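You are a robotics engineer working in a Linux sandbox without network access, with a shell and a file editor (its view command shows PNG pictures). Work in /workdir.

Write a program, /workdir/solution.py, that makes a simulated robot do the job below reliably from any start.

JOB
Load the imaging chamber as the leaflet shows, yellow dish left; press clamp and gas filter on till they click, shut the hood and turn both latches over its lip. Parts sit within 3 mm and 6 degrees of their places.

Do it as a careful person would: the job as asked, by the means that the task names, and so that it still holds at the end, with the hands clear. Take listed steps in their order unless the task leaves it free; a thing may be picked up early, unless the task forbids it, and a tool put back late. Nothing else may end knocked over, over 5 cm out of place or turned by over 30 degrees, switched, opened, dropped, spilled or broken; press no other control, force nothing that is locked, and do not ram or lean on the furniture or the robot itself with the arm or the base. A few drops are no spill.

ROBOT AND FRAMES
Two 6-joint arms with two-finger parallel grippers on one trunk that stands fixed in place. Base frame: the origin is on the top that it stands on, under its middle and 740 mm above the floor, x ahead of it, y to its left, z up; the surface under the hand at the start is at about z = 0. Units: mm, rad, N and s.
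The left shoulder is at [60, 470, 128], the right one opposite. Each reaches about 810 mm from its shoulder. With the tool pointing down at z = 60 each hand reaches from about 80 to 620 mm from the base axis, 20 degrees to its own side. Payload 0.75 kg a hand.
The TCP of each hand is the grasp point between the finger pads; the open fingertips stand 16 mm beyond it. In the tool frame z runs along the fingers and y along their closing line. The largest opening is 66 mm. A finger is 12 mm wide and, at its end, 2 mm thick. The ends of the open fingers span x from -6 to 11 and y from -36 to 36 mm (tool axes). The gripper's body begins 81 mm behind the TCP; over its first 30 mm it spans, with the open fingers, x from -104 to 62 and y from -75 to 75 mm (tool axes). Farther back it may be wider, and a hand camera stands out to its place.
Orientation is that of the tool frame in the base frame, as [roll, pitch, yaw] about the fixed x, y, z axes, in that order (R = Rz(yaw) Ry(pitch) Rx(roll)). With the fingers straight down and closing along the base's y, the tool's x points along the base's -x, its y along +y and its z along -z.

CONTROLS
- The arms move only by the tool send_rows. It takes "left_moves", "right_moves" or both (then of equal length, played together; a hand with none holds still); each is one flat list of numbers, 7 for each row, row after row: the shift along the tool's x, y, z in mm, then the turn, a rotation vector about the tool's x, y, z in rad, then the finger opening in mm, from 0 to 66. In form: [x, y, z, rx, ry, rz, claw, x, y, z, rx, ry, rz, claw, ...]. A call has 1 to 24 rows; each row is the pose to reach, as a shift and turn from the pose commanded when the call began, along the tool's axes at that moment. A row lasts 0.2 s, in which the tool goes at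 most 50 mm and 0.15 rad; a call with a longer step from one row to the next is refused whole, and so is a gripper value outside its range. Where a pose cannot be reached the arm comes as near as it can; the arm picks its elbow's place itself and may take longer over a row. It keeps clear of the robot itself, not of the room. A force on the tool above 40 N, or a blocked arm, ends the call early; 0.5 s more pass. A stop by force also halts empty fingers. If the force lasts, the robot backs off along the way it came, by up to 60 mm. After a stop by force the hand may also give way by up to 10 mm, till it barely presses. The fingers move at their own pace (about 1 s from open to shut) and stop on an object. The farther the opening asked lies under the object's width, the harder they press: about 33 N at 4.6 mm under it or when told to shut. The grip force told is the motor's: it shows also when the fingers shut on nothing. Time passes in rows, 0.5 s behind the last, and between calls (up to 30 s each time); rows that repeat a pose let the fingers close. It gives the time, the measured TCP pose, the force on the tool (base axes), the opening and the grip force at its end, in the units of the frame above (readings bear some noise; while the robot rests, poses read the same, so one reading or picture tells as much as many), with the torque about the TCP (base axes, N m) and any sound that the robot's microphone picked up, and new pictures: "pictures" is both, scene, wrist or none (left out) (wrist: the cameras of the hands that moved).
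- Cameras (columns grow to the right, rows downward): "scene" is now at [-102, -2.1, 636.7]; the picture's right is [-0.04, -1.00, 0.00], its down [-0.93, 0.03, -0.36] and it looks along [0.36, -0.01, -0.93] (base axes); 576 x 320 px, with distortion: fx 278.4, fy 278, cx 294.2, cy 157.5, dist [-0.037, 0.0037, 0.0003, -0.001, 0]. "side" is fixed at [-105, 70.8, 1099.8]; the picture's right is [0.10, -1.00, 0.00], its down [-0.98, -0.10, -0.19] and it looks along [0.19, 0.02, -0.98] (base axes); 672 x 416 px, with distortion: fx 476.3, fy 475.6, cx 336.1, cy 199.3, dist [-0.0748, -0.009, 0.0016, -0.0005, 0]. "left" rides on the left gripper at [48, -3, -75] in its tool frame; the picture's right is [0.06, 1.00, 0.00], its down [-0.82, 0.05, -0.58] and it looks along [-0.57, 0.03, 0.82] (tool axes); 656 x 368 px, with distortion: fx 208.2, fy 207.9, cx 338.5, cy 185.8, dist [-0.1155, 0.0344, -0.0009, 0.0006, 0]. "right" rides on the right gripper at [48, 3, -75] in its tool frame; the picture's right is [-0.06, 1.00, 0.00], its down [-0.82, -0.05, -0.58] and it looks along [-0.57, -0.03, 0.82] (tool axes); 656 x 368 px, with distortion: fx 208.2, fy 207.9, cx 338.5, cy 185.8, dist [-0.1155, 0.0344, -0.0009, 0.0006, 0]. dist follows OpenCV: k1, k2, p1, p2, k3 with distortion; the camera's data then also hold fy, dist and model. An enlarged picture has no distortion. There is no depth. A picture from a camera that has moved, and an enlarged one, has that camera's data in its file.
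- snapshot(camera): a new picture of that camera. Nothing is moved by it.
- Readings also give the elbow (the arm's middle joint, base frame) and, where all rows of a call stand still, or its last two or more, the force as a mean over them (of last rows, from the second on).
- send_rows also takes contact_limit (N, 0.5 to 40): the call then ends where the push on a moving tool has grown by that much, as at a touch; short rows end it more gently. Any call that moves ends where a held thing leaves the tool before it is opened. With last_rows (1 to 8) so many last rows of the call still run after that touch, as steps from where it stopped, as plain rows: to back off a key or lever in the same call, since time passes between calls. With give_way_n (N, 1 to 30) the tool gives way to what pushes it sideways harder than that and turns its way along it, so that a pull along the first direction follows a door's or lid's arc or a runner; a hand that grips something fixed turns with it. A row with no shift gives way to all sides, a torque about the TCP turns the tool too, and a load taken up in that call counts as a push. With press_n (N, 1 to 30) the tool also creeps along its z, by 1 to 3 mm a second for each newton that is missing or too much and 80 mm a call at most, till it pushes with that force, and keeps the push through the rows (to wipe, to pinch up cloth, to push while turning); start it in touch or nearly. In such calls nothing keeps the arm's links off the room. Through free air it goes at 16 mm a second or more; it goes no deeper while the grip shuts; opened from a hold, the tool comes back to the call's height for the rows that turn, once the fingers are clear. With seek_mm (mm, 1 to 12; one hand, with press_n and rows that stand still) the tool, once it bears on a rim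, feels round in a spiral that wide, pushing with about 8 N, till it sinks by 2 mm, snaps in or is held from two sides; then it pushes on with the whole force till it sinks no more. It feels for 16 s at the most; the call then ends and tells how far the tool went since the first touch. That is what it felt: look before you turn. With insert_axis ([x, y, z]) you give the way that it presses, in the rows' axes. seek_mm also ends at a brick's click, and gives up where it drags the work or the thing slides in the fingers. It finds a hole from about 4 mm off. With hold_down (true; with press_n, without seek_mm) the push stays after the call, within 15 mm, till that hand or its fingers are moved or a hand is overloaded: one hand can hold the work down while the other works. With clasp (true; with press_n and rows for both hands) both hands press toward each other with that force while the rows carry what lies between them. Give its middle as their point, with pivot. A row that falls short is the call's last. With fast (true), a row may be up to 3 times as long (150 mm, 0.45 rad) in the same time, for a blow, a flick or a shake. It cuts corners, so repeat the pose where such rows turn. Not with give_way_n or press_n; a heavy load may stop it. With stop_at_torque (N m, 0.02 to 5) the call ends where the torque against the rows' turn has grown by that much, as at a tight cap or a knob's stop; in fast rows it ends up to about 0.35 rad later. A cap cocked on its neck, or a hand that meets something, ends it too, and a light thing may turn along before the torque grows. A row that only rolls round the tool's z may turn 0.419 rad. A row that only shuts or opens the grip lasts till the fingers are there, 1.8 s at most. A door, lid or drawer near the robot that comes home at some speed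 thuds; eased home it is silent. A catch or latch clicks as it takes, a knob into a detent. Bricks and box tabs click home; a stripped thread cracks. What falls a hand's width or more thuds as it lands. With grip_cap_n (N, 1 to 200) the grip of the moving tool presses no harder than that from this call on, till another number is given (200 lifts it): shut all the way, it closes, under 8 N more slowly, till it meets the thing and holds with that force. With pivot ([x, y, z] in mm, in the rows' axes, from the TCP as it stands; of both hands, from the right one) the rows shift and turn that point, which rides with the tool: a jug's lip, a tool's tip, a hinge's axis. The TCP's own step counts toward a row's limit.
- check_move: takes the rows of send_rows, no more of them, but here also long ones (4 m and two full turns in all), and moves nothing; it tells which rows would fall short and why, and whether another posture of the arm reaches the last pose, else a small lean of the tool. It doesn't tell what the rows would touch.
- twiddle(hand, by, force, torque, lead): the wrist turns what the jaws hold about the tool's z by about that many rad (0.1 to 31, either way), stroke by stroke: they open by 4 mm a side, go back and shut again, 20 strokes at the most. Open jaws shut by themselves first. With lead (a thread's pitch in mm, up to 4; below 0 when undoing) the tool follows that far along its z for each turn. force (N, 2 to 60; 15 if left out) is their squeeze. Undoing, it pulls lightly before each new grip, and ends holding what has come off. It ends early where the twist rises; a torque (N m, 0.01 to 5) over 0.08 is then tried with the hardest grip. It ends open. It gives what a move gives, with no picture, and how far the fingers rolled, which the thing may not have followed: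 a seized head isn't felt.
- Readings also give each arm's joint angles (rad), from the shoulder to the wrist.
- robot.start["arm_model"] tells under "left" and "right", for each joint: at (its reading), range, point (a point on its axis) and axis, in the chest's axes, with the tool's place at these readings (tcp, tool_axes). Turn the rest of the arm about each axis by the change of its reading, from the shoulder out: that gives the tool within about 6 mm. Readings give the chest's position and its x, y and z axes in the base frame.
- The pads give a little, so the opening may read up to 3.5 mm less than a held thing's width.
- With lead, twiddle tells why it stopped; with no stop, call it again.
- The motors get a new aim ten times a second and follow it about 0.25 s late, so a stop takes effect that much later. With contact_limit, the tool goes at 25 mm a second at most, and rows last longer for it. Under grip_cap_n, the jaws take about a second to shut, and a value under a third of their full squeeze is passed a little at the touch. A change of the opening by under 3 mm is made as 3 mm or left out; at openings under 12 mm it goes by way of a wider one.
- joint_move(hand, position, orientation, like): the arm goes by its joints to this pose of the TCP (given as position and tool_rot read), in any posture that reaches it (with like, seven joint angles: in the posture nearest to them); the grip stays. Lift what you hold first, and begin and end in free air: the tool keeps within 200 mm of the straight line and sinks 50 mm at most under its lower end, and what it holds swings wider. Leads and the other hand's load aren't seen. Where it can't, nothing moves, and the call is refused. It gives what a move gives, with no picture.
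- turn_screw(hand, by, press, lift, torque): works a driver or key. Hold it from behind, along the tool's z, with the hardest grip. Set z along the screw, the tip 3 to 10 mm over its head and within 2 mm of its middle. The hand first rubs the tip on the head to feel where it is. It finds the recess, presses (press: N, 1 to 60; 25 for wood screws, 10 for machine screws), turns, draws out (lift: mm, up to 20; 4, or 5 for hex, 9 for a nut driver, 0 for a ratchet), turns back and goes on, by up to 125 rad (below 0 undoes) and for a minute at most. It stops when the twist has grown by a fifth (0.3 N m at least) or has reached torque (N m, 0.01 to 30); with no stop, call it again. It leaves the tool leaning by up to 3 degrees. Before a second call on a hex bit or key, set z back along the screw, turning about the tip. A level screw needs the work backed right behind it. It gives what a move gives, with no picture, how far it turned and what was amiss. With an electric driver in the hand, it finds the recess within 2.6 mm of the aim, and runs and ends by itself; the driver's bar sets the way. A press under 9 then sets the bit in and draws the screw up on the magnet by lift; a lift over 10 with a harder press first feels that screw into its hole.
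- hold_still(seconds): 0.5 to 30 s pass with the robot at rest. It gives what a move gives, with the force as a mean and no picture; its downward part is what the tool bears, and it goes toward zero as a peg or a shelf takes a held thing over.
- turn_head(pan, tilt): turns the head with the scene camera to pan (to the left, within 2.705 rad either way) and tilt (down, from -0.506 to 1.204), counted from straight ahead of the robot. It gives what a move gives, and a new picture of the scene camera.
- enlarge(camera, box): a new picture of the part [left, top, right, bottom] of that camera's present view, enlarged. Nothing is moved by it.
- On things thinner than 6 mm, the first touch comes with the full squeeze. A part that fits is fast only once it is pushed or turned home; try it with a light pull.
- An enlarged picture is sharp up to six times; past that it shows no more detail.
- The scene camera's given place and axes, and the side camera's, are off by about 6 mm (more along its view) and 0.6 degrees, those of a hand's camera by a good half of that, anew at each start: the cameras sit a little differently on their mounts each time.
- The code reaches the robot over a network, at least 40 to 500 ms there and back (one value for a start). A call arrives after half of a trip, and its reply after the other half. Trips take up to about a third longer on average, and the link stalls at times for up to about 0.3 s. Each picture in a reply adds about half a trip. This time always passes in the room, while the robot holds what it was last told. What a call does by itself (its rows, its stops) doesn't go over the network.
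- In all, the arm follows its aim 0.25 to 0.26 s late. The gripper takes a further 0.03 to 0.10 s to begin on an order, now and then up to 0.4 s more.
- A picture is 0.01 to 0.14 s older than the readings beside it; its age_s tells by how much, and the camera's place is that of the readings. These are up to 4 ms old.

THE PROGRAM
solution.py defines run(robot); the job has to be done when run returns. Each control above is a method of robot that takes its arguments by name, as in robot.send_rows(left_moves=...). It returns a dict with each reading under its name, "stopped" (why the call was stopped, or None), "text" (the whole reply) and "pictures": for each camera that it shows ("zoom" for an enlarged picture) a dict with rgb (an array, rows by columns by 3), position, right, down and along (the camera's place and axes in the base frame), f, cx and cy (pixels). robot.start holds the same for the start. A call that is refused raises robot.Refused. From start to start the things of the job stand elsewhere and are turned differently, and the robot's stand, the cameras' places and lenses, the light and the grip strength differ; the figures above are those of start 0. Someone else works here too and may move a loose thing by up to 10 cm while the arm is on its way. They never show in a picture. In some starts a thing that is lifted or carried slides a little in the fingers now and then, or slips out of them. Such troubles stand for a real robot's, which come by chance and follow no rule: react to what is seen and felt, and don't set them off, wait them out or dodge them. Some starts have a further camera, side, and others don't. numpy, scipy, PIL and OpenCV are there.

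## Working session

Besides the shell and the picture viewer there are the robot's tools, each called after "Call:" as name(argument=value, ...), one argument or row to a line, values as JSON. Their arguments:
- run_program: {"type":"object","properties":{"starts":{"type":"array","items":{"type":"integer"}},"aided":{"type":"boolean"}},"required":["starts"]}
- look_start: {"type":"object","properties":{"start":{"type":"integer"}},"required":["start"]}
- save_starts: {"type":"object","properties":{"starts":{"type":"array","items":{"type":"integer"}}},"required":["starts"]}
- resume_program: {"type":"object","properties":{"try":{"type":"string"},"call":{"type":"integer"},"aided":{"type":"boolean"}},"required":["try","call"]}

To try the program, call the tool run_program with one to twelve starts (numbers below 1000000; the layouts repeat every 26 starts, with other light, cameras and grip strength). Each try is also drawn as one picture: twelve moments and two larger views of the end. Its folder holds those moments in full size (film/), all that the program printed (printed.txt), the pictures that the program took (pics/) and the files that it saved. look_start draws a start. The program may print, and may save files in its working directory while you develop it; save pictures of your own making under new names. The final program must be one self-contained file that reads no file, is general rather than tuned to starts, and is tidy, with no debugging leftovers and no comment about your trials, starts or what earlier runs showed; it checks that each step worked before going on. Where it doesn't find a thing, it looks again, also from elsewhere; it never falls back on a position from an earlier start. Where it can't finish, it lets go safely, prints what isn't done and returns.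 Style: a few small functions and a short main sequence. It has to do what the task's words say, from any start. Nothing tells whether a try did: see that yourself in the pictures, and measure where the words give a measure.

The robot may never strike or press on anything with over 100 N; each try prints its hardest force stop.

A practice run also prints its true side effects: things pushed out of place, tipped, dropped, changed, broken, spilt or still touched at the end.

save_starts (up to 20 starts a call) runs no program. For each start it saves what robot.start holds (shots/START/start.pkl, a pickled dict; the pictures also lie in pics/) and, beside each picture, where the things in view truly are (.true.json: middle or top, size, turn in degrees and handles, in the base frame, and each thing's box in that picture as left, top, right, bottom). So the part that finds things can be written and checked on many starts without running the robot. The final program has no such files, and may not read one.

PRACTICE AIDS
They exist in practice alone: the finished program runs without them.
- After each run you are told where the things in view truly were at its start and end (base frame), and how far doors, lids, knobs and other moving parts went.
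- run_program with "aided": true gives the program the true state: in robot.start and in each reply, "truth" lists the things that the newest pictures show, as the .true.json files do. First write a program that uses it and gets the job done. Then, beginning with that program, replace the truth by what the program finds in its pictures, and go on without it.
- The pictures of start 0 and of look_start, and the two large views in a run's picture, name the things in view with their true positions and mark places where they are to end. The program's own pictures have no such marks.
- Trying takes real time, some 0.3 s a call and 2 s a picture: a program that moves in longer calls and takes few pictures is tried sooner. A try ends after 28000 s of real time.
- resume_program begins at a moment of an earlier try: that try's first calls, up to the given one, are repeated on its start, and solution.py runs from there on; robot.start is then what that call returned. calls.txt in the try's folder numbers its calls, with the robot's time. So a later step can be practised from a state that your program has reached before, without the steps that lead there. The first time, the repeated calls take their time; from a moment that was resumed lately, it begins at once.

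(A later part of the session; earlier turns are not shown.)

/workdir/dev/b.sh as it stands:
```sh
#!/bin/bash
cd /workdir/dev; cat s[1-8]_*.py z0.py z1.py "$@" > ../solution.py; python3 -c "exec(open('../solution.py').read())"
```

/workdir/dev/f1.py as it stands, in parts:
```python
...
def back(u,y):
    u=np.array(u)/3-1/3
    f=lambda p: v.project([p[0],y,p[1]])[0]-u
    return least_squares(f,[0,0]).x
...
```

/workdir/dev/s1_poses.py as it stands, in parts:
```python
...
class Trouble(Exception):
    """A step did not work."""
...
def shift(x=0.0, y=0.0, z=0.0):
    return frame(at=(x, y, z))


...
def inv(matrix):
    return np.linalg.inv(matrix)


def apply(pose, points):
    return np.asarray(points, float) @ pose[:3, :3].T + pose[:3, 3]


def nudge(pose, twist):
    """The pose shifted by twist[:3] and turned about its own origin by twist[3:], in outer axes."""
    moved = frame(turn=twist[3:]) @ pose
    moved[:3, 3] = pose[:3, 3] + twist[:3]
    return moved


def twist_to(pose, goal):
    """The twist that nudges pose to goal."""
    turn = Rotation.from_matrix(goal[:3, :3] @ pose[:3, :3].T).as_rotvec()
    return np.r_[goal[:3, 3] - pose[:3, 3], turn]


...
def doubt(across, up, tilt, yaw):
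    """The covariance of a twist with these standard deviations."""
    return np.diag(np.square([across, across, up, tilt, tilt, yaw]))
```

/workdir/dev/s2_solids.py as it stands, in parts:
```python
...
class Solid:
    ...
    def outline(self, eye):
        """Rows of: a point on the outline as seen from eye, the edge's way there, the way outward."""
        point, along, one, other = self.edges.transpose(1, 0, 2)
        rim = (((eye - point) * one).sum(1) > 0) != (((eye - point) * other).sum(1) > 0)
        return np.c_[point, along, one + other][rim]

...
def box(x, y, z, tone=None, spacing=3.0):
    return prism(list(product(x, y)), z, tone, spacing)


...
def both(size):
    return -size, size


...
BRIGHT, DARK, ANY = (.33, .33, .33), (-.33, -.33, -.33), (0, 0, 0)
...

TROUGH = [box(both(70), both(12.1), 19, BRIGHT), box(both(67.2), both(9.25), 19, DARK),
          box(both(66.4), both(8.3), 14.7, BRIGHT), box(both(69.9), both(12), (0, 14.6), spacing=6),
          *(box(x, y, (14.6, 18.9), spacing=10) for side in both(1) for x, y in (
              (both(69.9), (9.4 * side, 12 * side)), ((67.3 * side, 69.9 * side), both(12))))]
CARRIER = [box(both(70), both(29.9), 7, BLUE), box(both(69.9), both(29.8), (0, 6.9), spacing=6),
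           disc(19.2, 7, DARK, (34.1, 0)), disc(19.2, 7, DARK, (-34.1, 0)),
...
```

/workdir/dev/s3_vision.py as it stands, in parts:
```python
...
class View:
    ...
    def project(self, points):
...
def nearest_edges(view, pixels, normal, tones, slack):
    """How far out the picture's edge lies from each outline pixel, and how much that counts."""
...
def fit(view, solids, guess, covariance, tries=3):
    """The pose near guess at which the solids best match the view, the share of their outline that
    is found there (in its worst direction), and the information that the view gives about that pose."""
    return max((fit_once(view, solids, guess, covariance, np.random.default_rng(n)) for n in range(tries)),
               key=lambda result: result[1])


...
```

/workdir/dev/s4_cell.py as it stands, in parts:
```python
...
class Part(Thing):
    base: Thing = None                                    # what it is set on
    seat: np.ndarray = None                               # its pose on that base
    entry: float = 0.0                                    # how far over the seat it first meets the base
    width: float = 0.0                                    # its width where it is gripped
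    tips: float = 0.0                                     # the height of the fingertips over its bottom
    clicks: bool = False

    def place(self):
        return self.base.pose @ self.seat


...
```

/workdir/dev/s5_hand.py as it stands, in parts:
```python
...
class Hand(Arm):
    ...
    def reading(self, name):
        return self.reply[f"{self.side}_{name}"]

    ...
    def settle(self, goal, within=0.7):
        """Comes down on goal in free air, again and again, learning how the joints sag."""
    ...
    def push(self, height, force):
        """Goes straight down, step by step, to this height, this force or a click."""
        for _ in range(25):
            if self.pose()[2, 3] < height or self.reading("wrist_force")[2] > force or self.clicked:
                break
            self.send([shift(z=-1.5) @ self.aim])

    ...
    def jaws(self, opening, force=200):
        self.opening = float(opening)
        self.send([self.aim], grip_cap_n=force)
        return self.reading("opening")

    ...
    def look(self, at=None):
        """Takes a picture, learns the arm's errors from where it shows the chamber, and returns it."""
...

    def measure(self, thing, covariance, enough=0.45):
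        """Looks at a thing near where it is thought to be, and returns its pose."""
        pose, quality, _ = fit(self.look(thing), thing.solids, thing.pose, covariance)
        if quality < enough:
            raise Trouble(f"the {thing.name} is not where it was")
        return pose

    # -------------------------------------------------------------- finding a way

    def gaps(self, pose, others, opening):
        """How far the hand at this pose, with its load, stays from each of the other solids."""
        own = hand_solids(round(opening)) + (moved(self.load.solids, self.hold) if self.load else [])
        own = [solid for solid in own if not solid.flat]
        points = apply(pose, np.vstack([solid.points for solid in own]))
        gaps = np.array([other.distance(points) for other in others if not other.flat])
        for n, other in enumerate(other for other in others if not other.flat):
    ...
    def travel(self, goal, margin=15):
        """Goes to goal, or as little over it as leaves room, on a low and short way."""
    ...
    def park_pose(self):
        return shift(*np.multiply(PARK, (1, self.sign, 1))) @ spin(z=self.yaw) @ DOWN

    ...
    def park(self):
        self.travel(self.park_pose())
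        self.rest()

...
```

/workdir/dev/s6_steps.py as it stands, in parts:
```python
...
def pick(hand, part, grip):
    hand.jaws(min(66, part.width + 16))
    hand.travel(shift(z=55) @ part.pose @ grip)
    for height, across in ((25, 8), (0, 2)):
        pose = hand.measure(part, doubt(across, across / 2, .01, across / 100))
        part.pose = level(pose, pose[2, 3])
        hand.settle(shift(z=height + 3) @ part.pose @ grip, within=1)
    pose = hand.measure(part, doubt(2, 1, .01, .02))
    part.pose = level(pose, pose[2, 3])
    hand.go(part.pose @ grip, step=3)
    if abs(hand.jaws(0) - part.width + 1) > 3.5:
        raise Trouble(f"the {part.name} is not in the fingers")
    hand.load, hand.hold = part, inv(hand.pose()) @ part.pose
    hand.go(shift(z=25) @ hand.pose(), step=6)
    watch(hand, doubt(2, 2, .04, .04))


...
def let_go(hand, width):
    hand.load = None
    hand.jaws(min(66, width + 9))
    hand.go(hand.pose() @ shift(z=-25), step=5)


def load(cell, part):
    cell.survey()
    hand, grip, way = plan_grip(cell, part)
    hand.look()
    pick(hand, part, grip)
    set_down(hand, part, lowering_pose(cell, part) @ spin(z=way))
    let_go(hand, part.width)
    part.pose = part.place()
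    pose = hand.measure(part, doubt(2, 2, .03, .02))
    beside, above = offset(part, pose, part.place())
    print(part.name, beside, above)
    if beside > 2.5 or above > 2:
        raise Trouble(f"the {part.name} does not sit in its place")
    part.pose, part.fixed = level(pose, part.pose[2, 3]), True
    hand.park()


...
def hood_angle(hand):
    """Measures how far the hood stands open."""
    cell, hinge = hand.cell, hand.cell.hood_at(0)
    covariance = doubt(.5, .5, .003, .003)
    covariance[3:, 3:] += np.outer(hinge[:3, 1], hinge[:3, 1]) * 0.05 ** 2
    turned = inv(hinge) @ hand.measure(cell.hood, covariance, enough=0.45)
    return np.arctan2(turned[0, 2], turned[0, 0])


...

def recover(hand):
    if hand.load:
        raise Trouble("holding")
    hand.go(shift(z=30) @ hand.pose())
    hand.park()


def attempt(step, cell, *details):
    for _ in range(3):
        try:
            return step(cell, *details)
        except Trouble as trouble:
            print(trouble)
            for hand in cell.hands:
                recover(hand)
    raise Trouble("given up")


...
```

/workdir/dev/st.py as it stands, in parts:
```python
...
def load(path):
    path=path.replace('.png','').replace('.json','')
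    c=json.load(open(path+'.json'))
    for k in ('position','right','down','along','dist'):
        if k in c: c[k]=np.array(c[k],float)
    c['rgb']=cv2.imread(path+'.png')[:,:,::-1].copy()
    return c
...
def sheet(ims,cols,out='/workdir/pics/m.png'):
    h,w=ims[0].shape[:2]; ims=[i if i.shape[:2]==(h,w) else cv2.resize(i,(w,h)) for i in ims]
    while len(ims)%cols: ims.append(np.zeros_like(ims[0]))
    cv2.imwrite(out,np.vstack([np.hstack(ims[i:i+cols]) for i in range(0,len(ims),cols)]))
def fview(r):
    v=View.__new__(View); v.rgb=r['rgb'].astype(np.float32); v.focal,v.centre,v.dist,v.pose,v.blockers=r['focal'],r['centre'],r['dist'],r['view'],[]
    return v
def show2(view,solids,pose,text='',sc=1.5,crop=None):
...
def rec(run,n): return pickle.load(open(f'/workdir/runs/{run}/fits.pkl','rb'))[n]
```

View /workdir/pics/m.png

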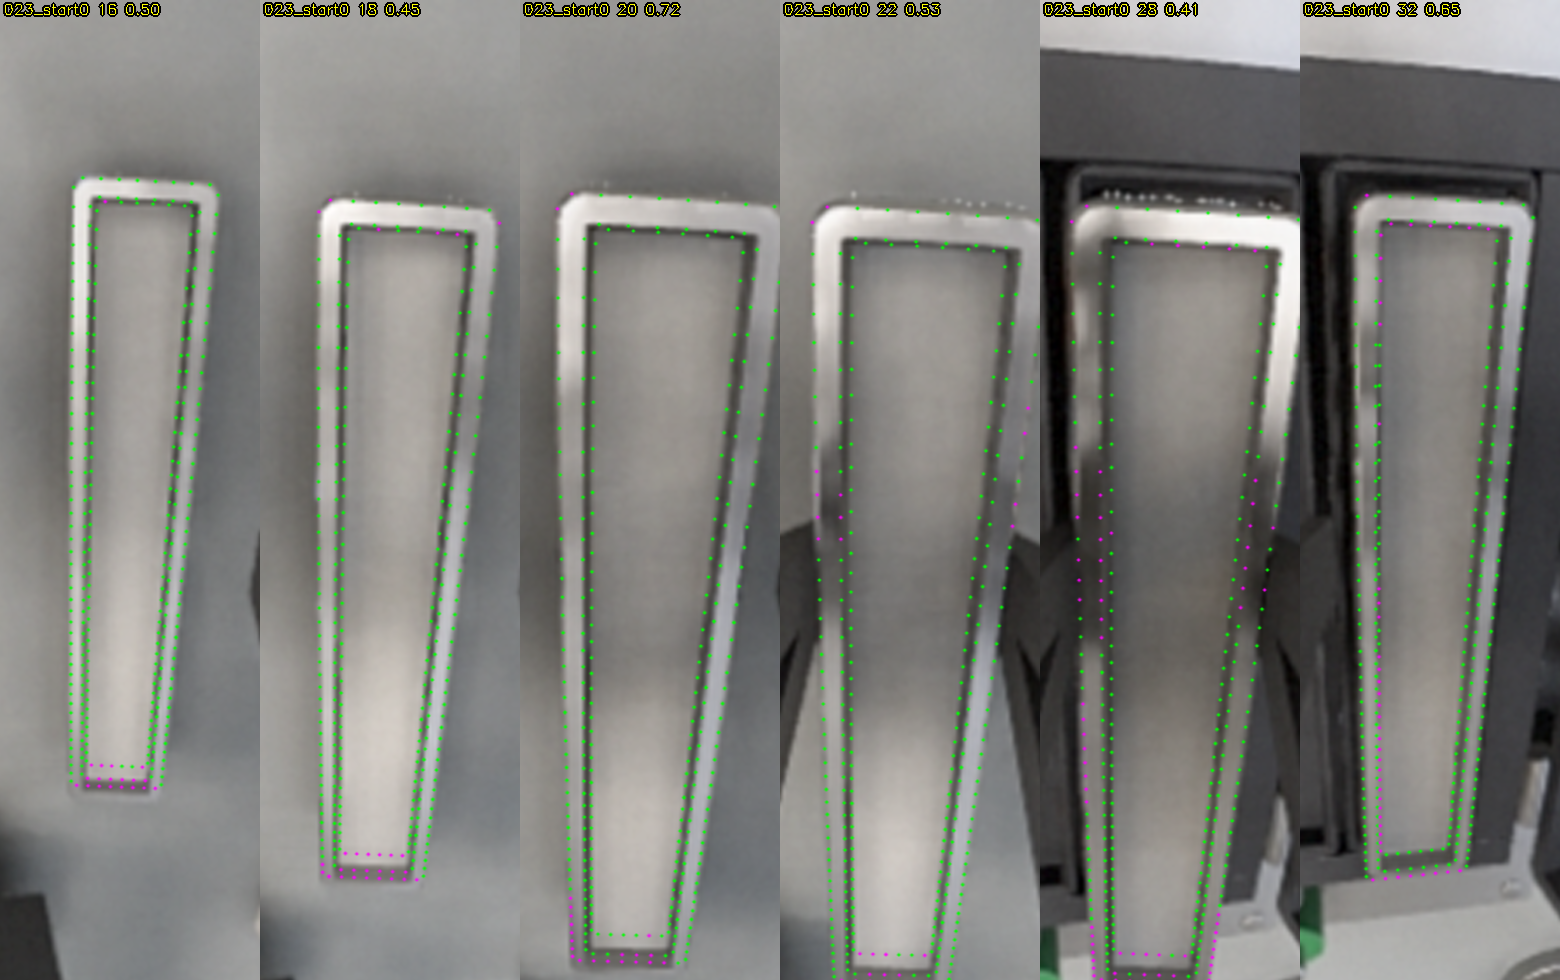

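```bash
cd /workdir/dev; cat > u4.py <<'E'
from st import *
ims=[]
for run,n in (('023_start0',16),('023_start0',18),('023_start0',20),('023_start0',22),('023_start0',28),('023_start0',32)):
    r=rec(run,n); v=fview(r); p,q,_=fit(v,TROUGH,r['guess'],doubt(4,4,.05,.05),20)
    t=twist_to(r['pose'],p); print(q,t[:3],np.degrees(t[3:]), p[:3,3], np.degrees(Rotation.from_matrix(p[:3,:3]).as_euler('xyz')))
    c=v.project(apply(p,[(70,0,19),(-70,0,19)])); c=c.mean(0); c[1]=145
    ims.append(show2(v,TROUGH,p,'%s %d %.2f'%(run,n,q),3,(c,(260,900))))
sheet(ims,6)
E
python3 u4.py
```

```text
0.8896314680347732 [ 0.31 -0.99  1.19] [-2.6  -0.97 -0.03] [265.13 261.83  -3.05] [  0.7   -2.54 -84.06]
0.8414508198307692 [-0.02 -1.03  1.32] [-2.49 -0.16 -0.13] [265.35 257.97  -4.9 ] [ -0.08  -1.94 -84.15]
0.7934694068806316 [-0.18 -0.87  1.7 ] [-2.22  0.31 -0.12] [265.14 257.56  -4.69] [ -0.5   -1.77 -84.09]
0.7214374666176839 [-0.25 -0.9   1.55] [-2.18  0.62 -0.06] [264.77 258.59  19.31] [ -0.31  -1.54 -84.  ]
0.7414931272432277 [-0.27 -1.02  1.37] [-2.44 -0.17 -0.57] [191.71  64.45  31.35] [ 11.29  -2.26 -91.03]
0.7694334791910866 [ 0.84 -0.42 -0.83] [-0.58 -2.14 -0.12] [193.18  64.12  13.79] [-0.92  1.2  89.16]
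```

View /workdir/pics/m.png

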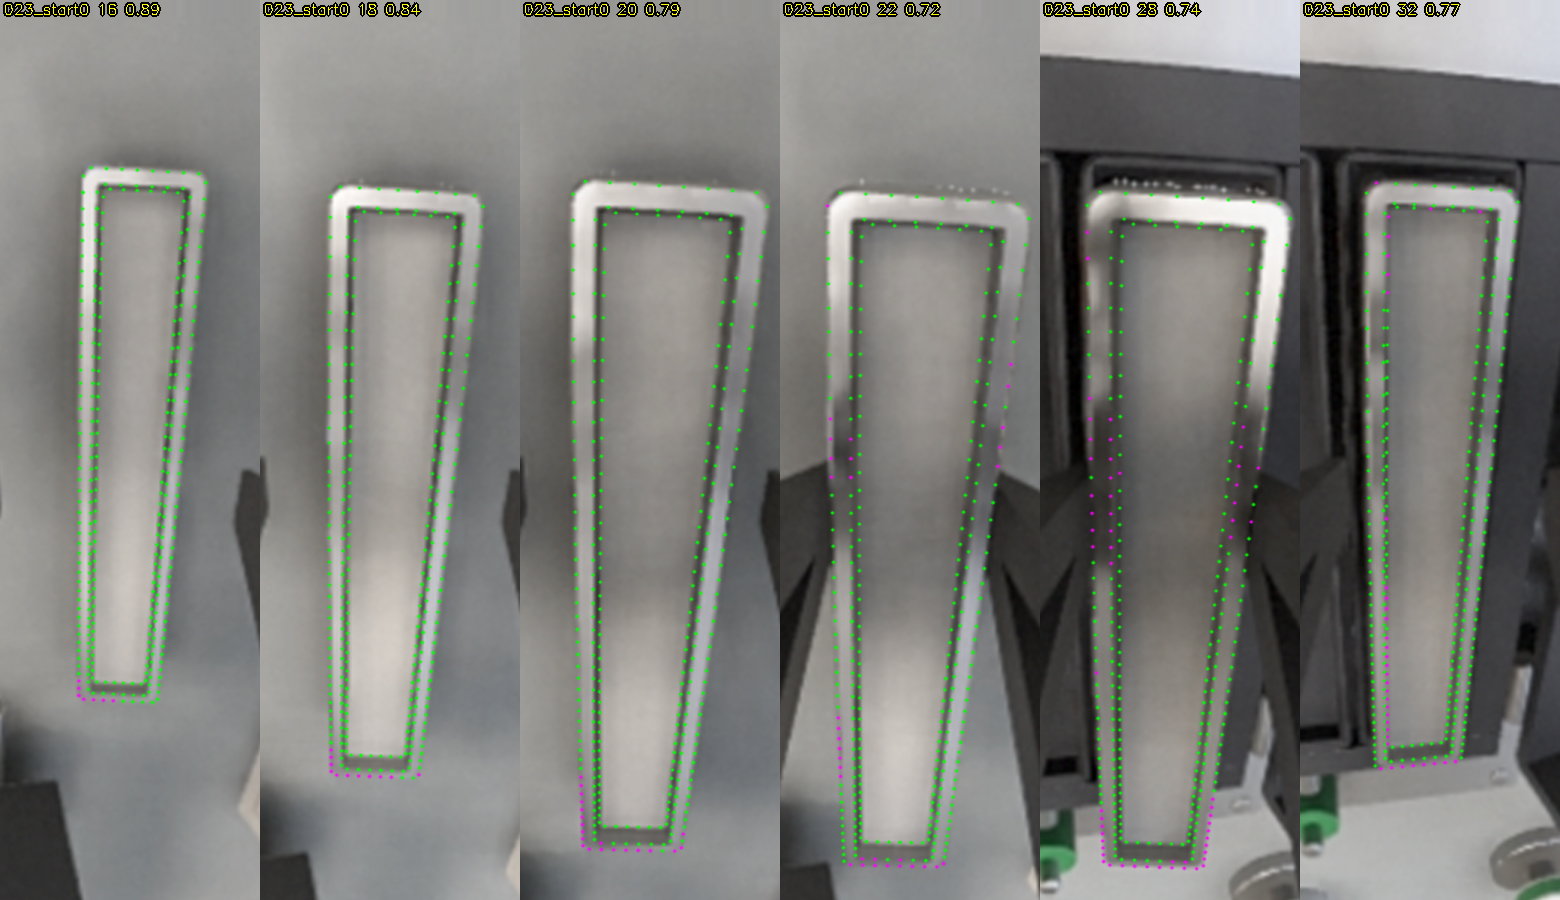

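```bash
cd /workdir; python3 -c "
import json
for t in json.load(open('shots/0/pics/000_scene.true.json')): print(t)
" 2>&1 | cut -c1-330; cat dev/t9.py
```

```text
time_s
things
exec(open('st.py').read())
from scipy.optimize import least_squares
# bundle adjustment of the chamber's measures on wrist pictures
P0=dict(px0=-96.9,px1=74.8,py0=-127.2,py1=98.9,pz=8,fx=59.85,fy=84.8,fz=24,mx0=-82.9,mx1=-69.1,my0=27.1,my1=40.9,pr=8.8,pty=-110,ptx=0,ptz=26,
 lx=3.1,ly=13.3,lz0=33.4,lz1=48,lpx=-78,lpy=55,hx0=-123,hx1=-3.5,hy=84.9,hz0=0,hz1=34,gx0=-145.5,gy=15,gz0=17.3,gz1=30)
def model(p):
    p=type('p',(),p)
    C=[box((p.px0,p.px1),(p.py0,p.py1),p.pz,ANY,6),box((-96,74),(-126,98),(0,5.5),spacing=10),box(both(p.fx),both(p.fy),(p.pz,p.fz),DARK),box((57,75),both(70),(7,28),spacing=10),
       box((p.mx0,p.mx1),(p.my0,p.my1),p.pz,YELLOW),box((p.mx0,p.mx1),(-p.my1,-p.my0),p.pz,RED),disc(p.pr,(p.pz,p.ptz),GREEN,(p.ptx,p.pty)),disc(3.5,(26,35.5),at=(0,-110))]
    L=[box(both(p.lx),both(p.ly),(p.lz0,p.lz1),ORANGE),disc(8,(6.5,31))]
    H=[box((p.hx0,p.hx1),both(p.hy),(p.hz0,p.hz1),DARK,6),box((-130,-123),both(71),(-2,2)),box((p.gx0,-123),both(p.gy),(p.gz0,p.gz1),BLUE)]
    return C+moved(L,shift(p.lpx,p.lpy))+moved(L,shift(p.lpx,-p.lpy))+moved(H,HINGE@spin(y=HOOD_OPEN))
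recs=[]
for run in sys.argv[1:]:
    R=[r for r in pickle.load(open(f'../runs/{run}/fits.pkl','rb')) if r['name']=='marks' and r['q']>.6]
    recs+=R[:2]+R[2::2]
print(len(recs))
import scipy.spatial as sp
free=[k for k in P0 if k not in('pz',)]
p=dict(P0); views=[fview(r) for r in recs]; poses=[r['pose']@shift(z=-2) for r in recs]
for it in range(8):
    M=model(p); Ms=[model({**p,k:p[k]+.02}) for k in free]; A=np.eye(len(free))*.5; b=np.zeros(len(free)); keep=[]
    for n,v in enumerate(views):
        px,nr,mo,to=outline(v,M,poses[n]); gap,w=nearest_edges(v,px,nr,to,1.0 if it==0 else .7)
        D=[]
        for m in Ms:
            p2,n2,_,t2=outline(v,m,poses[n]); i=sp.cKDTree(np.c_[p2,n2*3]).query(np.c_[px,nr*3])[1]; d=((p2[i]-px)*nr).sum(1)/.02
            D.append(np.where((np.linalg.norm(p2[i]-px,axis=1)<.15),d,0))
        D=np.array(D).T; W=w[:,None]; Hi=inv(mo.T@(mo*W)+np.eye(6)*1e-2); C=D.T@(mo*W)
        A+=D.T@(D*W)-C@Hi@C.T; b+=D.T@(w*gap)-C@Hi@mo.T@(w*gap); keep.append((Hi,C,mo.T@(w*gap)))
    d=np.linalg.solve(A+np.eye(len(free))*5,b)
    for k,x in zip(free,d): p[k]+=x
    for n,(Hi,C,g) in enumerate(keep): poses[n]=nudge(poses[n],Hi@(g-C.T@d))
    if it%4==3: print({k:round(float(p[k]),1) for k in free})

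M=model(p); ims=[]
for n in (0,1,5,12,20,25):
    v=views[n]; c=v.project(apply(poses[n],(100,0,95)))[0].clip(60,(600,310)); sc=3.2
    ims.append(cv2.getRectSubPix(show(v,[(M,poses[n])],sc=sc,gamma=.5),(520,420),tuple((c*sc).tolist())))
sheet(ims,3)
```

```bash
cd /workdir; python3 -c "
import json
for t in json.load(open('shots/0/pics/000_scene.true.json'))['things']: print(t)
" 2>&1 | cut -c1-230
cd dev; cat > u5.py <<'E'
from st import *
import scipy.spatial as sp
P0=dict(ox=70,oy=12.1,ix=67.2,iy=9.25,wx=66.4,wy=8.3,wz=14.7)
def model(p):
    p=type('p',(),p)
    return [box(both(p.ox), both(p.oy), 19, BRIGHT), box(both(p.ix), both(p.iy), 19, DARK),
          box(both(p.wx), both(p.wy), p.wz, BRIGHT), box(both(69), both(11), (0, 13), spacing=6),
          *(box(x, y, (13, 18.9), spacing=10) for side in both(1) for x, y in (
              (both(69), (9.6 * side, 11.5 * side)), ((67.9 * side, 69 * side), both(11))))]
for runs in (['023_start0'],['024_start1','024_start2','024_start3','024_start4']):
  recs=[]
  for run in runs:
    recs+=[r for r in pickle.load(open(f'../runs/{run}/fits.pkl','rb')) if r['name']=='TROUGH' and r['focal'][0]<300 and r['rgb'].shape[1]==656]
  views=[fview(r) for r in recs]; res=[fit(v,TROUGH,r['guess'],doubt(4,4,.05,.05),8) for v,r in zip(views,recs)]
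  keepi=[i for i,x in enumerate(res) if x[1]>.6]; views=[views[i] for i in keepi]; poses=[res[i][0] for i in keepi]
  free=[k for k in P0 if k!='ix']; p=dict(P0)
  for it in range(8):
    M=model(p); Ms=[model({**p,k:p[k]+.02}) for k in free]; A=np.eye(len(free))*.5; b=np.zeros(len(free)); keep=[]
    for n,v in enumerate(views):
        px,nr,mo,to=outline(v,M,poses[n]); gap,w=nearest_edges(v,px,nr,to,1.0 if it==0 else .7)
        D=[]
        for m in Ms:
            p2,n2,_,t2=outline(v,m,poses[n]); i=sp.cKDTree(np.c_[p2,n2*3]).query(np.c_[px,nr*3])[1]; d=((p2[i]-px)*nr).sum(1)/.02
            D.append(np.where((np.linalg.norm(p2[i]-px,axis=1)<.15),d,0))
        D=np.array(D).T; W=w[:,None]; Hi=inv(mo.T@(mo*W)+np.eye(6)*1e-2); C=D.T@(mo*W)
        A+=D.T@(D*W)-C@Hi@C.T; b+=D.T@(w*gap)-C@Hi@mo.T@(w*gap); keep.append((Hi,C,mo.T@(w*gap)))
    d=np.linalg.solve(A+np.eye(len(free))*2,b)
    for k,x in zip(free,d): p[k]+=x
    for n,(Hi,C,g) in enumerate(keep): poses[n]=nudge(poses[n],Hi@(g-C.T@d))
    if it%4==3: print({k:round(float(p[k]),2) for k in free})
  for i,q in zip(keepi,poses): print(i,q[:3,3],np.degrees(Rotation.from_matrix(q[:3,:3]).as_euler('xyz')))
E
python3 u5.py
```

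```text
{'name': 'wick trough', 'centre': [270.0, 264.0, 10.0], 'size': [140.0, 24.0, 19.0], 'yaw': -84.0, 'tilt': 0, 'foot_top_z': [0.0, 19.0], 'box': [160, 109, 216, 126]}
{'name': 'dish carrier', 'centre': [160.0, 316.0, 17.0], 'size': [140.0, 60.0, 34.0], 'yaw': -97.0, 'tilt': 0, 'foot_top_z': [0.0, 34.0], 'box': [133, 144, 194, 172]}
{'name': 'imaging dish', 'centre': [65.0, -191.0, 7.0], 'size': [35.0, 35.0, 14.0], 'yaw': -87.0, 'tilt': 0, 'foot_top_z': [0.0, 14.0], 'box': [364, 181, 381, 198]}
{'name': 'dish cover', 'centre': [148.0, -149.0, 5.0], 'size': [41.0, 41.0, 10.0], 'yaw': -57.0, 'tilt': 0, 'foot_top_z': [0.0, 10.0], 'box': [343, 150, 360, 166]}
{'name': 'imaging dish', 'centre': [51.0, -98.0, 7.0], 'size': [35.0, 35.0, 14.0], 'yaw': -87.0, 'tilt': 0, 'foot_top_z': [0.0, 14.0], 'box': [327, 188, 342, 205]}
{'name': 'dish cover', 'centre': [208.0, -230.0, 5.0], 'size': [41.0, 41.0, 10.0], 'yaw': -61.0, 'tilt': 0, 'foot_top_z': [0.0, 10.0], 'box': [372, 128, 389, 143]}
{'name': 'dish clamp', 'centre': [10.0, 288.0, 8.0], 'size': [114.0, 44.0, 16.0], 'yaw': -57.0, 'tilt': 0, 'foot_top_z': [0.0, 17.0], 'box': [143, 200, 191, 238]}
{'name': 'gas filter', 'centre': [260.0, -126.0, 24.0], 'size': [30.0, 30.0, 32.0], 'yaw': -76.0, 'tilt': 0, 'foot_top_z': [8.0, 40.0], 'box': [334, 109, 346, 121]}
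{'name': 'chamber hood', 'centre': [266.0, 70.0, 85.0], 'handles': [[287.0, 70.0, 148.0]], 'moves': 'turns', 'axis': [0.0, 1.0, 0.0], 'pivot': [228.0, 70.0, 24.0], 'now': 105.0, 'shut_open': [0.0, 105.0], 'box': [218, 71, 297, 129
{'name': 'leaflet', 'centre': [423.0, 340.0, 133.0], 'size': [420.0, 193.0, 265.0], 'yaw': -88.0, 'tilt': 0, 'foot_top_z': [0.0, 265.0], 'box': [27, -11, 243, 107]}
{'name': 'filter peg', 'centre': [260.0, -126.0, 7.0], 'size': [43.0, 43.0, 14.0], 'yaw': -76.0, 'tilt': 0, 'foot_top_z': [0.0, 14.0], 'box': [329, 112, 346, 127]}
{'name': 'right hood latch', 'centre': [87.0, 14.0, 38.0], 'handles': [[87.0, 15.0, 42.0]], 'moves': 'turns', 'axis': [0.0, 0.0, 1.0], 'pivot': [87.0, 15.0, 29.0], 'now': 0.0, 'shut_open': [90.0, 0.0], 'box': [279, 176, 292, 183]}
{'name': 'left hood latch', 'centre': [87.0, 126.0, 38.0], 'handles': [[87.0, 125.0, 42.0]], 'moves': 'turns', 'axis': [0.0, 0.0, -1.0], 'pivot': [87.0, 125.0, 29.0], 'now': 0.0, 'shut_open': [90.0, 0.0], 'box': [230, 178, 243, 18
{'ox': 69.88, 'oy': 11.74, 'iy': 8.97, 'wx': 66.0, 'wy': 7.94, 'wz': 14.8}
{'ox': 69.88, 'oy': 11.71, 'iy': 8.95, 'wx': 65.99, 'wy': 7.92, 'wz': 14.71}
0 [265.07 262.84   0.3 ] [  0.95  -0.17 -84.01]
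1 [265.18 258.98  -2.07] [ -0.28  -0.09 -84.09]
2 [265.08 258.38  -2.46] [ -0.28  -0.4  -84.04]
3 [264.8  259.42  21.54] [  0.13  -0.35 -83.99]
4 [198.08  64.19  66.19] [ 11.78  -0.24 -90.72]
5 [191.76  65.85  42.78] [ 11.92  -0.78 -90.85]
6 [191.57  65.26  33.5 ] [ 12.15  -1.07 -90.76]
7 [192.93  64.72  21.26] [ 11.96  -0.88 -90.67]
8 [193.94  64.85  16.01] [-4.56  0.08 89.4 ]
{'ox': 70.03, 'oy': 11.79, 'iy': 9.08, 'wx': 66.06, 'wy': 8.06, 'wz': 15.27}
{'ox': 70.01, 'oy': 11.74, 'iy': 9.05, 'wx': 66.04, 'wy': 8.03, 'wz': 15.31}
0 [253.64 231.28  -4.85] [  0.23   0.11 -85.94]
1 [253.68 230.77  -4.88] [  0.32  -0.45 -85.96]
2 [253.48 230.99  -4.37] [ -0.49  -0.83 -86.01]
3 [251.06 233.3   19.96] [ -0.62  -0.22 -86.14]
5 [254.58 282.39  -1.88] [ 0.98  0.63 87.86]
6 [255.31 280.02  -3.34] [ 0.32  0.39 87.74]
7 [255.53 279.44  -3.02] [-0.12  0.19 87.7 ]
8 [256.9  278.52  21.6 ] [-0.31  0.9  87.36]
10 [250.89 297.75  -2.07] [-0.29  0.63 82.94]
11 [250.37 296.84  -1.94] [ 0.36 -0.43 82.99]
12 [250.56 298.26  -1.1 ] [ 1.41  0.37 82.89]
13 [250.58 297.65  -1.7 ] [-0.16 -0.02 82.96]
14 [250.34 297.04  -1.88] [ 0.46 -0.16 82.97]
15 [250.13 298.15  -1.03] [ 2.14  0.12 82.97]
16 [250.6  297.86  -1.88] [ 0.07  0.25 82.93]
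17 [250.37 297.39  -1.74] [ 0.43 -0.06 82.98]
18 [250.46 297.28  -1.57] [ 0.95  0.17 82.94]
20 [238.65 296.09  -2.37] [  1.34   0.26 -81.12]
21 [238.38 295.62  -2.36] [  0.82   0.05 -81.14]
22 [238.45 294.98  -2.71] [  0.21  -0.42 -81.21]
23 [238.2  294.98  23.78] [  0.28  -0.77 -81.07]
```

```bash
cd /workdir/dev; python3 - <<'E'
p='s2_solids.py'; s=open(p).read()
old=s[s.index('TROUGH = ['):s.index('CARRIER = [')]
new='''TROUGH = [box(both(70), both(11.75), 19, BRIGHT), box(both(67.2), both(9), 19, DARK),
          box(both(66), both(8), 15, BRIGHT), box(both(69.9), both(11.7), (0, 14.9), spacing=6),
          *(box(x, y, (14.9, 18.9), spacing=10) for side in both(1) for x, y in (
              (both(69.9), (9.1 * side, 11.7 * side)), ((67.3 * side, 69.9 * side), both(11.7))))]
'''
s=s.replace(old,new); open(p,'w').write(s)

p='s5_hand.py'; s=open(p).read()
old=s[s.index('    def measure(self'):s.index('    # -------------------------------------------------------------- finding a way')]
new='''    def measure(self, thing, covariance):
        """Looks at a thing near where it is thought to be, and returns its pose."""
        view = self.look(thing)
        pose, quality, _ = fit(view, thing.solids, thing.pose, covariance)
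        if quality < 0.6:
            other, better, _ = fit(view, thing.solids, thing.pose, 9 * covariance, tries=8)
            if better > quality + 0.15:
                pose, quality = other, better
        if quality < 0.35:
            raise Trouble(f"the {thing.name} is not where it was")
        return pose

'''
s=s.replace(old,new); open(p,'w').write(s)

p='s6_steps.py'; s=open(p).read()
s=s.replace('hand.measure(cell.hood, covariance, enough=0.45)','hand.measure(cell.hood, covariance)')
s=s.replace('''    hand.load, hand.hold = part, inv(hand.pose()) @ part.pose
''','''    hand.load, hand.hold, part.origin = part, inv(hand.pose()) @ part.pose, part.pose
''')
s=s.replace('''    if beside > 2.5 or above > 2:
''','''    if beside > 4 or above > 2:
        part.pose = pose
''')
old=s[s.index('def recover(hand)'):s.index('def attempt(')]
new='''def recover(hand):
    """Frees the hand after a step that failed. A part that it still holds is put back."""
    part = hand.load
    if part and hand.jaws(0) > part.width - 5:
        hand.travel(shift(z=part.entry + 10) @ part.origin @ inv(hand.hold))
        hand.settle(shift(z=part.entry) @ part.origin @ inv(hand.hold))
        hand.push((part.origin @ inv(hand.hold))[2, 3], 14)
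        part.pose = part.origin
    hand.load = None
    if np.linalg.norm(twist_to(hand.pose(), hand.park_pose())) > 40:
        let_go(hand, hand.reading("opening"))
        hand.park()


'''
s=s.replace(old,new); open(p,'w').write(s)
p='s4_cell.py'; s=open(p).read()
s=s.replace('''    clicks: bool = False
''','''    clicks: bool = False
    origin: np.ndarray = None                             # where it was picked up
''')
open(p,'w').write(s)
E
./b.sh
```

```text
(no output)
```

Call:
run_program(
  starts=[1,2,3,4],
  aided=true,
)

```text
start 1: the program ran to its end; ended at 446 s after 294 calls; force stops 1, the hardest at 46 N; side effects: none; picture: runs/025_start1/film.png
truly, at the start (base frame, mm): wick trough middle [253.0, 232.0, 10.0], turned -86.0 degrees; dish carrier middle [171.0, 263.0, 17.0], turned -93.0 degrees; imaging dish middle [99.0, -271.0, 7.0], turned -90.0 degrees; dish cover middle [76.0, -176.0, 5.0], turned -74.0 degrees; imaging dish middle [12.0, -108.0, 7.0], turned -80.0 degrees; dish cover middle [173.0, -203.0, 5.0], turned -128.0 degrees; dish clamp middle [90.0, 270.0, 8.0], turned -87.0 degrees; gas filter middle [309.0, -230.0, 24.0], turned -101.0 degrees; chamber hood middle [266.0, 20.0, 85.0], turned to 105.0 degrees (shut 0.0, open 105.0); leaflet middle [393.0, 366.0, 133.0], turned -87.0 degrees; right hood latch middle [87.0, -36.0, 38.0], turned to 0.0 degrees (shut 90.0, open 0.0); filter peg middle [309.0, -230.0, 7.0], turned -101.0 degrees; left hood latch middle [87.0, 76.0, 38.0], turned to 0.0 degrees (shut 90.0, open 0.0)
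truly, at the end (base frame, mm): wick trough middle [197.0, 19.0, 26.0], turned -90.0 degrees; dish carrier middle [146.0, 21.0, 33.0], turned -90.0 degrees; imaging dish middle [146.0, 55.0, 26.0], turned -90.0 degrees; dish cover middle [76.0, -176.0, 5.0], turned -74.0 degrees; imaging dish middle [8.0, -104.0, 7.0], turned -81.0 degrees; dish cover middle [173.0, -203.0, 5.0], turned -128.0 degrees; dish clamp middle [90.0, 270.0, 8.0], turned -87.0 degrees; gas filter middle [309.0, -230.0, 24.0], turned -101.0 degrees; right hood latch middle [87.0, -36.0, 38.0], turned to 0.0 degrees (shut 90.0, open 0.0); left hood latch middle [87.0, 76.0, 38.0], turned to 0.0 degrees (shut 90.0, open 0.0); leaflet middle [393.0, 366.0, 133.0], turned -87.0 degrees; chamber hood middle [266.0, 20.0, 85.0], turned to 105.0 degrees (shut 0.0, open 105.0); filter peg middle [309.0, -230.0, 7.0], turned -101.0 degrees
truly, parts that move: chamber hood turns from 0 (shut) to 105 (open) degrees: 105 at the start, 105 to 105 on the way, 105 at the end; right hood latch turns from 90 (shut) to 0 (open) degrees: 0 at the start, 0 to 0 on the way, 0 at the end; left hood latch turns from 90 (shut) to 0 (open) degrees: 0 at the start, 0 to 0 on the way, 0 at the end
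the trough is not where it was
the trough is not where it was
trough 0.4392131875409935 0.2530804539416458
carrier 0.21704944246062674 0.43478780535393824
yellow dish 0.7488945233483474 1.027523089570483
the red dish is not in the fingers
the red dish is not in the fingers
the red dish is not where it was
GAVE UP the right hand was stopped: stopped in row 4 (right hand): the force on the tool passed its limit at 46 N (the readings are from after the stop); the commanded pose is now the measured one

start 2: the program ran to its end; ended at 240 s after 143 calls; force stops 0; side effects: none; picture: runs/025_start2/film.png
truly, at the start (base frame, mm): wick trough middle [260.0, 280.0, 10.0], turned -92.0 degrees; dish carrier middle [155.0, 281.0, 17.0], turned -107.0 degrees; imaging dish middle [8.0, -217.0, 7.0], turned -100.0 degrees; dish cover middle [158.0, -110.0, 5.0], turned -101.0 degrees; imaging dish middle [9.0, -129.0, 7.0], turned -115.0 degrees; dish cover middle [212.0, -211.0, 5.0], turned -102.0 degrees; dish clamp middle [11.0, 239.0, 8.0], turned -70.0 degrees; gas filter middle [306.0, -193.0, 24.0], turned -81.0 degrees; leaflet middle [394.0, 328.0, 133.0], turned -90.0 degrees; filter peg middle [306.0, -193.0, 7.0], turned -81.0 degrees; chamber hood middle [266.0, 70.0, 85.0], turned to 105.0 degrees (shut 0.0, open 105.0)
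truly, at the end (base frame, mm): wick trough middle [265.0, 270.0, 10.0], turned -94.0 degrees; dish carrier middle [155.0, 281.0, 17.0], turned -107.0 degrees; imaging dish middle [8.0, -217.0, 7.0], turned -100.0 degrees; dish cover middle [158.0, -110.0, 5.0], turned -101.0 degrees; imaging dish middle [9.0, -129.0, 7.0], turned -115.0 degrees; dish cover middle [212.0, -211.0, 5.0], turned -102.0 degrees; dish clamp middle [11.0, 239.0, 8.0], turned -70.0 degrees; gas filter middle [306.0, -193.0, 24.0], turned -81.0 degrees; leaflet middle [394.0, 328.0, 133.0], turned -90.0 degrees; filter peg middle [306.0, -193.0, 7.0], turned -81.0 degrees; chamber hood middle [266.0, 70.0, 85.0], turned to 105.0 degrees (shut 0.0, open 105.0); left hood latch middle [87.0, 126.0, 38.0], turned to 0.0 degrees (shut 90.0, open 0.0)
truly, parts that move: chamber hood turns from 0 (shut) to 105 (open) degrees: 105 at the start, 105 to 105 on the way, 105 at the end; left hood latch turns from 90 (shut) to 0 (open) degrees: 0 at the start, 0 to 0 on the way, 0 at the end; right hood latch turns from 90 (shut) to 0 (open) degrees: 0 at the start, 0 to 0 on the way, 0 at the end
the trough is not where it was
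the trough is not where it was
the trough is not where it was
GAVE UP given up

start 3: the program ran to its end; ended at 789 s after 430 calls; force stops 0; side effects: none; picture: runs/025_start3/film.png
truly, at the start (base frame, mm): wick trough middle [265.0, 300.0, 10.0], turned -97.0 degrees; dish carrier middle [182.0, 221.0, 17.0], turned -89.0 degrees; imaging dish middle [36.0, -205.0, 7.0], turned -103.0 degrees; dish cover middle [188.0, -158.0, 5.0], turned -61.0 degrees; imaging dish middle [144.0, -238.0, 7.0], turned -88.0 degrees; dish cover middle [241.0, -289.0, 5.0], turned -81.0 degrees; dish clamp middle [15.0, 191.0, 8.0], turned -75.0 degrees; gas filter middle [341.0, -243.0, 24.0], turned -113.0 degrees; chamber hood middle [316.0, 20.0, 85.0], turned to 105.0 degrees (shut 0.0, open 105.0); right hood latch middle [137.0, -36.0, 38.0], turned to 0.0 degrees (shut 90.0, open 0.0); leaflet middle [455.0, 329.0, 133.0], turned -98.0 degrees; left hood latch middle [137.0, 76.0, 38.0], turned to 0.0 degrees (shut 90.0, open 0.0); filter peg middle [341.0, -243.0, 7.0], turned -113.0 degrees
truly, at the end (base frame, mm): wick trough middle [247.0, 20.0, 26.0], turned -90.0 degrees; dish carrier middle [196.0, 19.0, 33.0], turned -90.0 degrees; imaging dish middle [197.0, 54.0, 26.0], turned -102.0 degrees; dish cover middle [197.0, 54.0, 31.0], turned -62.0 degrees; imaging dish middle [196.0, -14.0, 26.0], turned -118.0 degrees; dish cover middle [196.0, -14.0, 31.0], turned -77.0 degrees; dish clamp middle [196.0, 19.0, 45.0], turned -90.0 degrees; gas filter middle [215.0, -90.0, 42.0], turned -113.0 degrees; leaflet middle [455.0, 329.0, 133.0], turned -98.0 degrees; filter peg middle [341.0, -242.0, 7.0], turned -113.0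 degrees
truly, parts that move: chamber hood turns from 0 (shut) to 105 (open) degrees: 105 at the start, -0 to 105 on the way, -0 at the end; right hood latch turns from 90 (shut) to 0 (open) degrees: 0 at the start, 0 to 90 on the way, 90 at the end; left hood latch turns from 90 (shut) to 0 (open) degrees: 0 at the start, 0 to 90 on the way, 90 at the end
trough 0.1937439231479514 -0.15752865394193094
carrier 0.8308132666080386 0.6648150976824638
yellow dish 0.547868402258212 1.5943852092612971
red dish 0.6887475119730175 0.8303113793311709
cover of the yellow dish 1.327479599183261 0.5068198316425843
the cover of the red dish is not where it was
cover of the red dish 1.393211562627165 -0.09482889581009601
clamp 0.2541764324595063 0.45600043173404003
gas filter 0.5759952128990286 1.5820274958135379
hood 0.3648962556132463
left latch 0.5015626329207893
right latch 0.4092592457528307

start 4: the program ran to its end; ended at 715 s after 391 calls; force stops 0; side effects: none; picture: runs/025_start4/film.png
truly, at the start (base frame, mm): wick trough middle [240.0, 294.0, 10.0], turned -81.0 degrees; dish carrier middle [141.0, 305.0, 17.0], turned -81.0 degrees; imaging dish middle [36.0, -251.0, 7.0], turned -88.0 degrees; dish cover middle [136.0, -123.0, 5.0], turned -83.0 degrees; imaging dish middle [53.0, -165.0, 7.0], turned -64.0 degrees; dish cover middle [232.0, -248.0, 5.0], turned -62.0 degrees; dish clamp middle [16.0, 290.0, 8.0], turned -94.0 degrees; gas filter middle [297.0, -145.0, 24.0], turned -105.0 degrees; chamber hood middle [266.0, 70.0, 85.0], turned to 105.0 degrees (shut 0.0, open 105.0); leaflet middle [394.0, 403.0, 133.0], turned -91.0 degrees; filter peg middle [297.0, -145.0, 7.0], turned -105.0 degrees; right hood latch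 middle [87.0, 14.0, 38.0], turned to 0.0 degrees (shut 90.0, open 0.0); left hood latch middle [87.0, 126.0, 38.0], turned to 0.0 degrees (shut 90.0, open 0.0)
truly, at the end (base frame, mm): wick trough middle [197.0, 70.0, 26.0], turned -90.0 degrees; dish carrier middle [147.0, 70.0, 33.0], turned -90.0 degrees; imaging dish middle [147.0, 103.0, 26.0], turned -87.0 degrees; dish cover middle [147.0, 102.0, 31.0], turned -54.0 degrees; imaging dish middle [147.0, 36.0, 26.0], turned -93.0 degrees; dish cover middle [146.0, 36.0, 31.0], turned -62.0 degrees; dish clamp middle [147.0, 70.0, 45.0], turned -90.0 degrees; gas filter middle [165.0, -40.0, 42.0], turned -105.0 degrees; leaflet middle [394.0, 403.0, 133.0], turned -91.0 degrees; filter peg middle [297.0, -145.0, 7.0], turned -105.0 degrees; left hood latch middle [88.0, 125.0, 38.0], turned to 90.0 degrees (shut 90.0, open 0.0)
truly, parts that move: chamber hood turns from 0 (shut) to 105 (open) degrees: 105 at the start, -0 to 105 on the way, -0 at the end; right hood latch turns from 90 (shut) to 0 (open) degrees: 0 at the start, 0 to 90 on the way, 90 at the end; left hood latch turns from 90 (shut) to 0 (open) degrees: 0 at the start, 0 to 90 on the way, 90 at the end
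trough 0.5261097104382678 0.5349664128917127
carrier 0.5910239439172205 0.3645923786097107
yellow dish 0.11814992041836304 0.9767422144386089
red dish 0.9053767581263029 0.8449107615534004
cover of the yellow dish 2.0505950908276867 0.15705524578904928
cover of the red dish 0.33496253184051134 -0.607150740951031
clamp 1.0315900305563745 0.2467930760202819
gas filter 0.47699094826753774 1.3301567770943095
hood 0.48957542313516705
left latch 0.3235206845483597
right latch -0.35277113464455234
```

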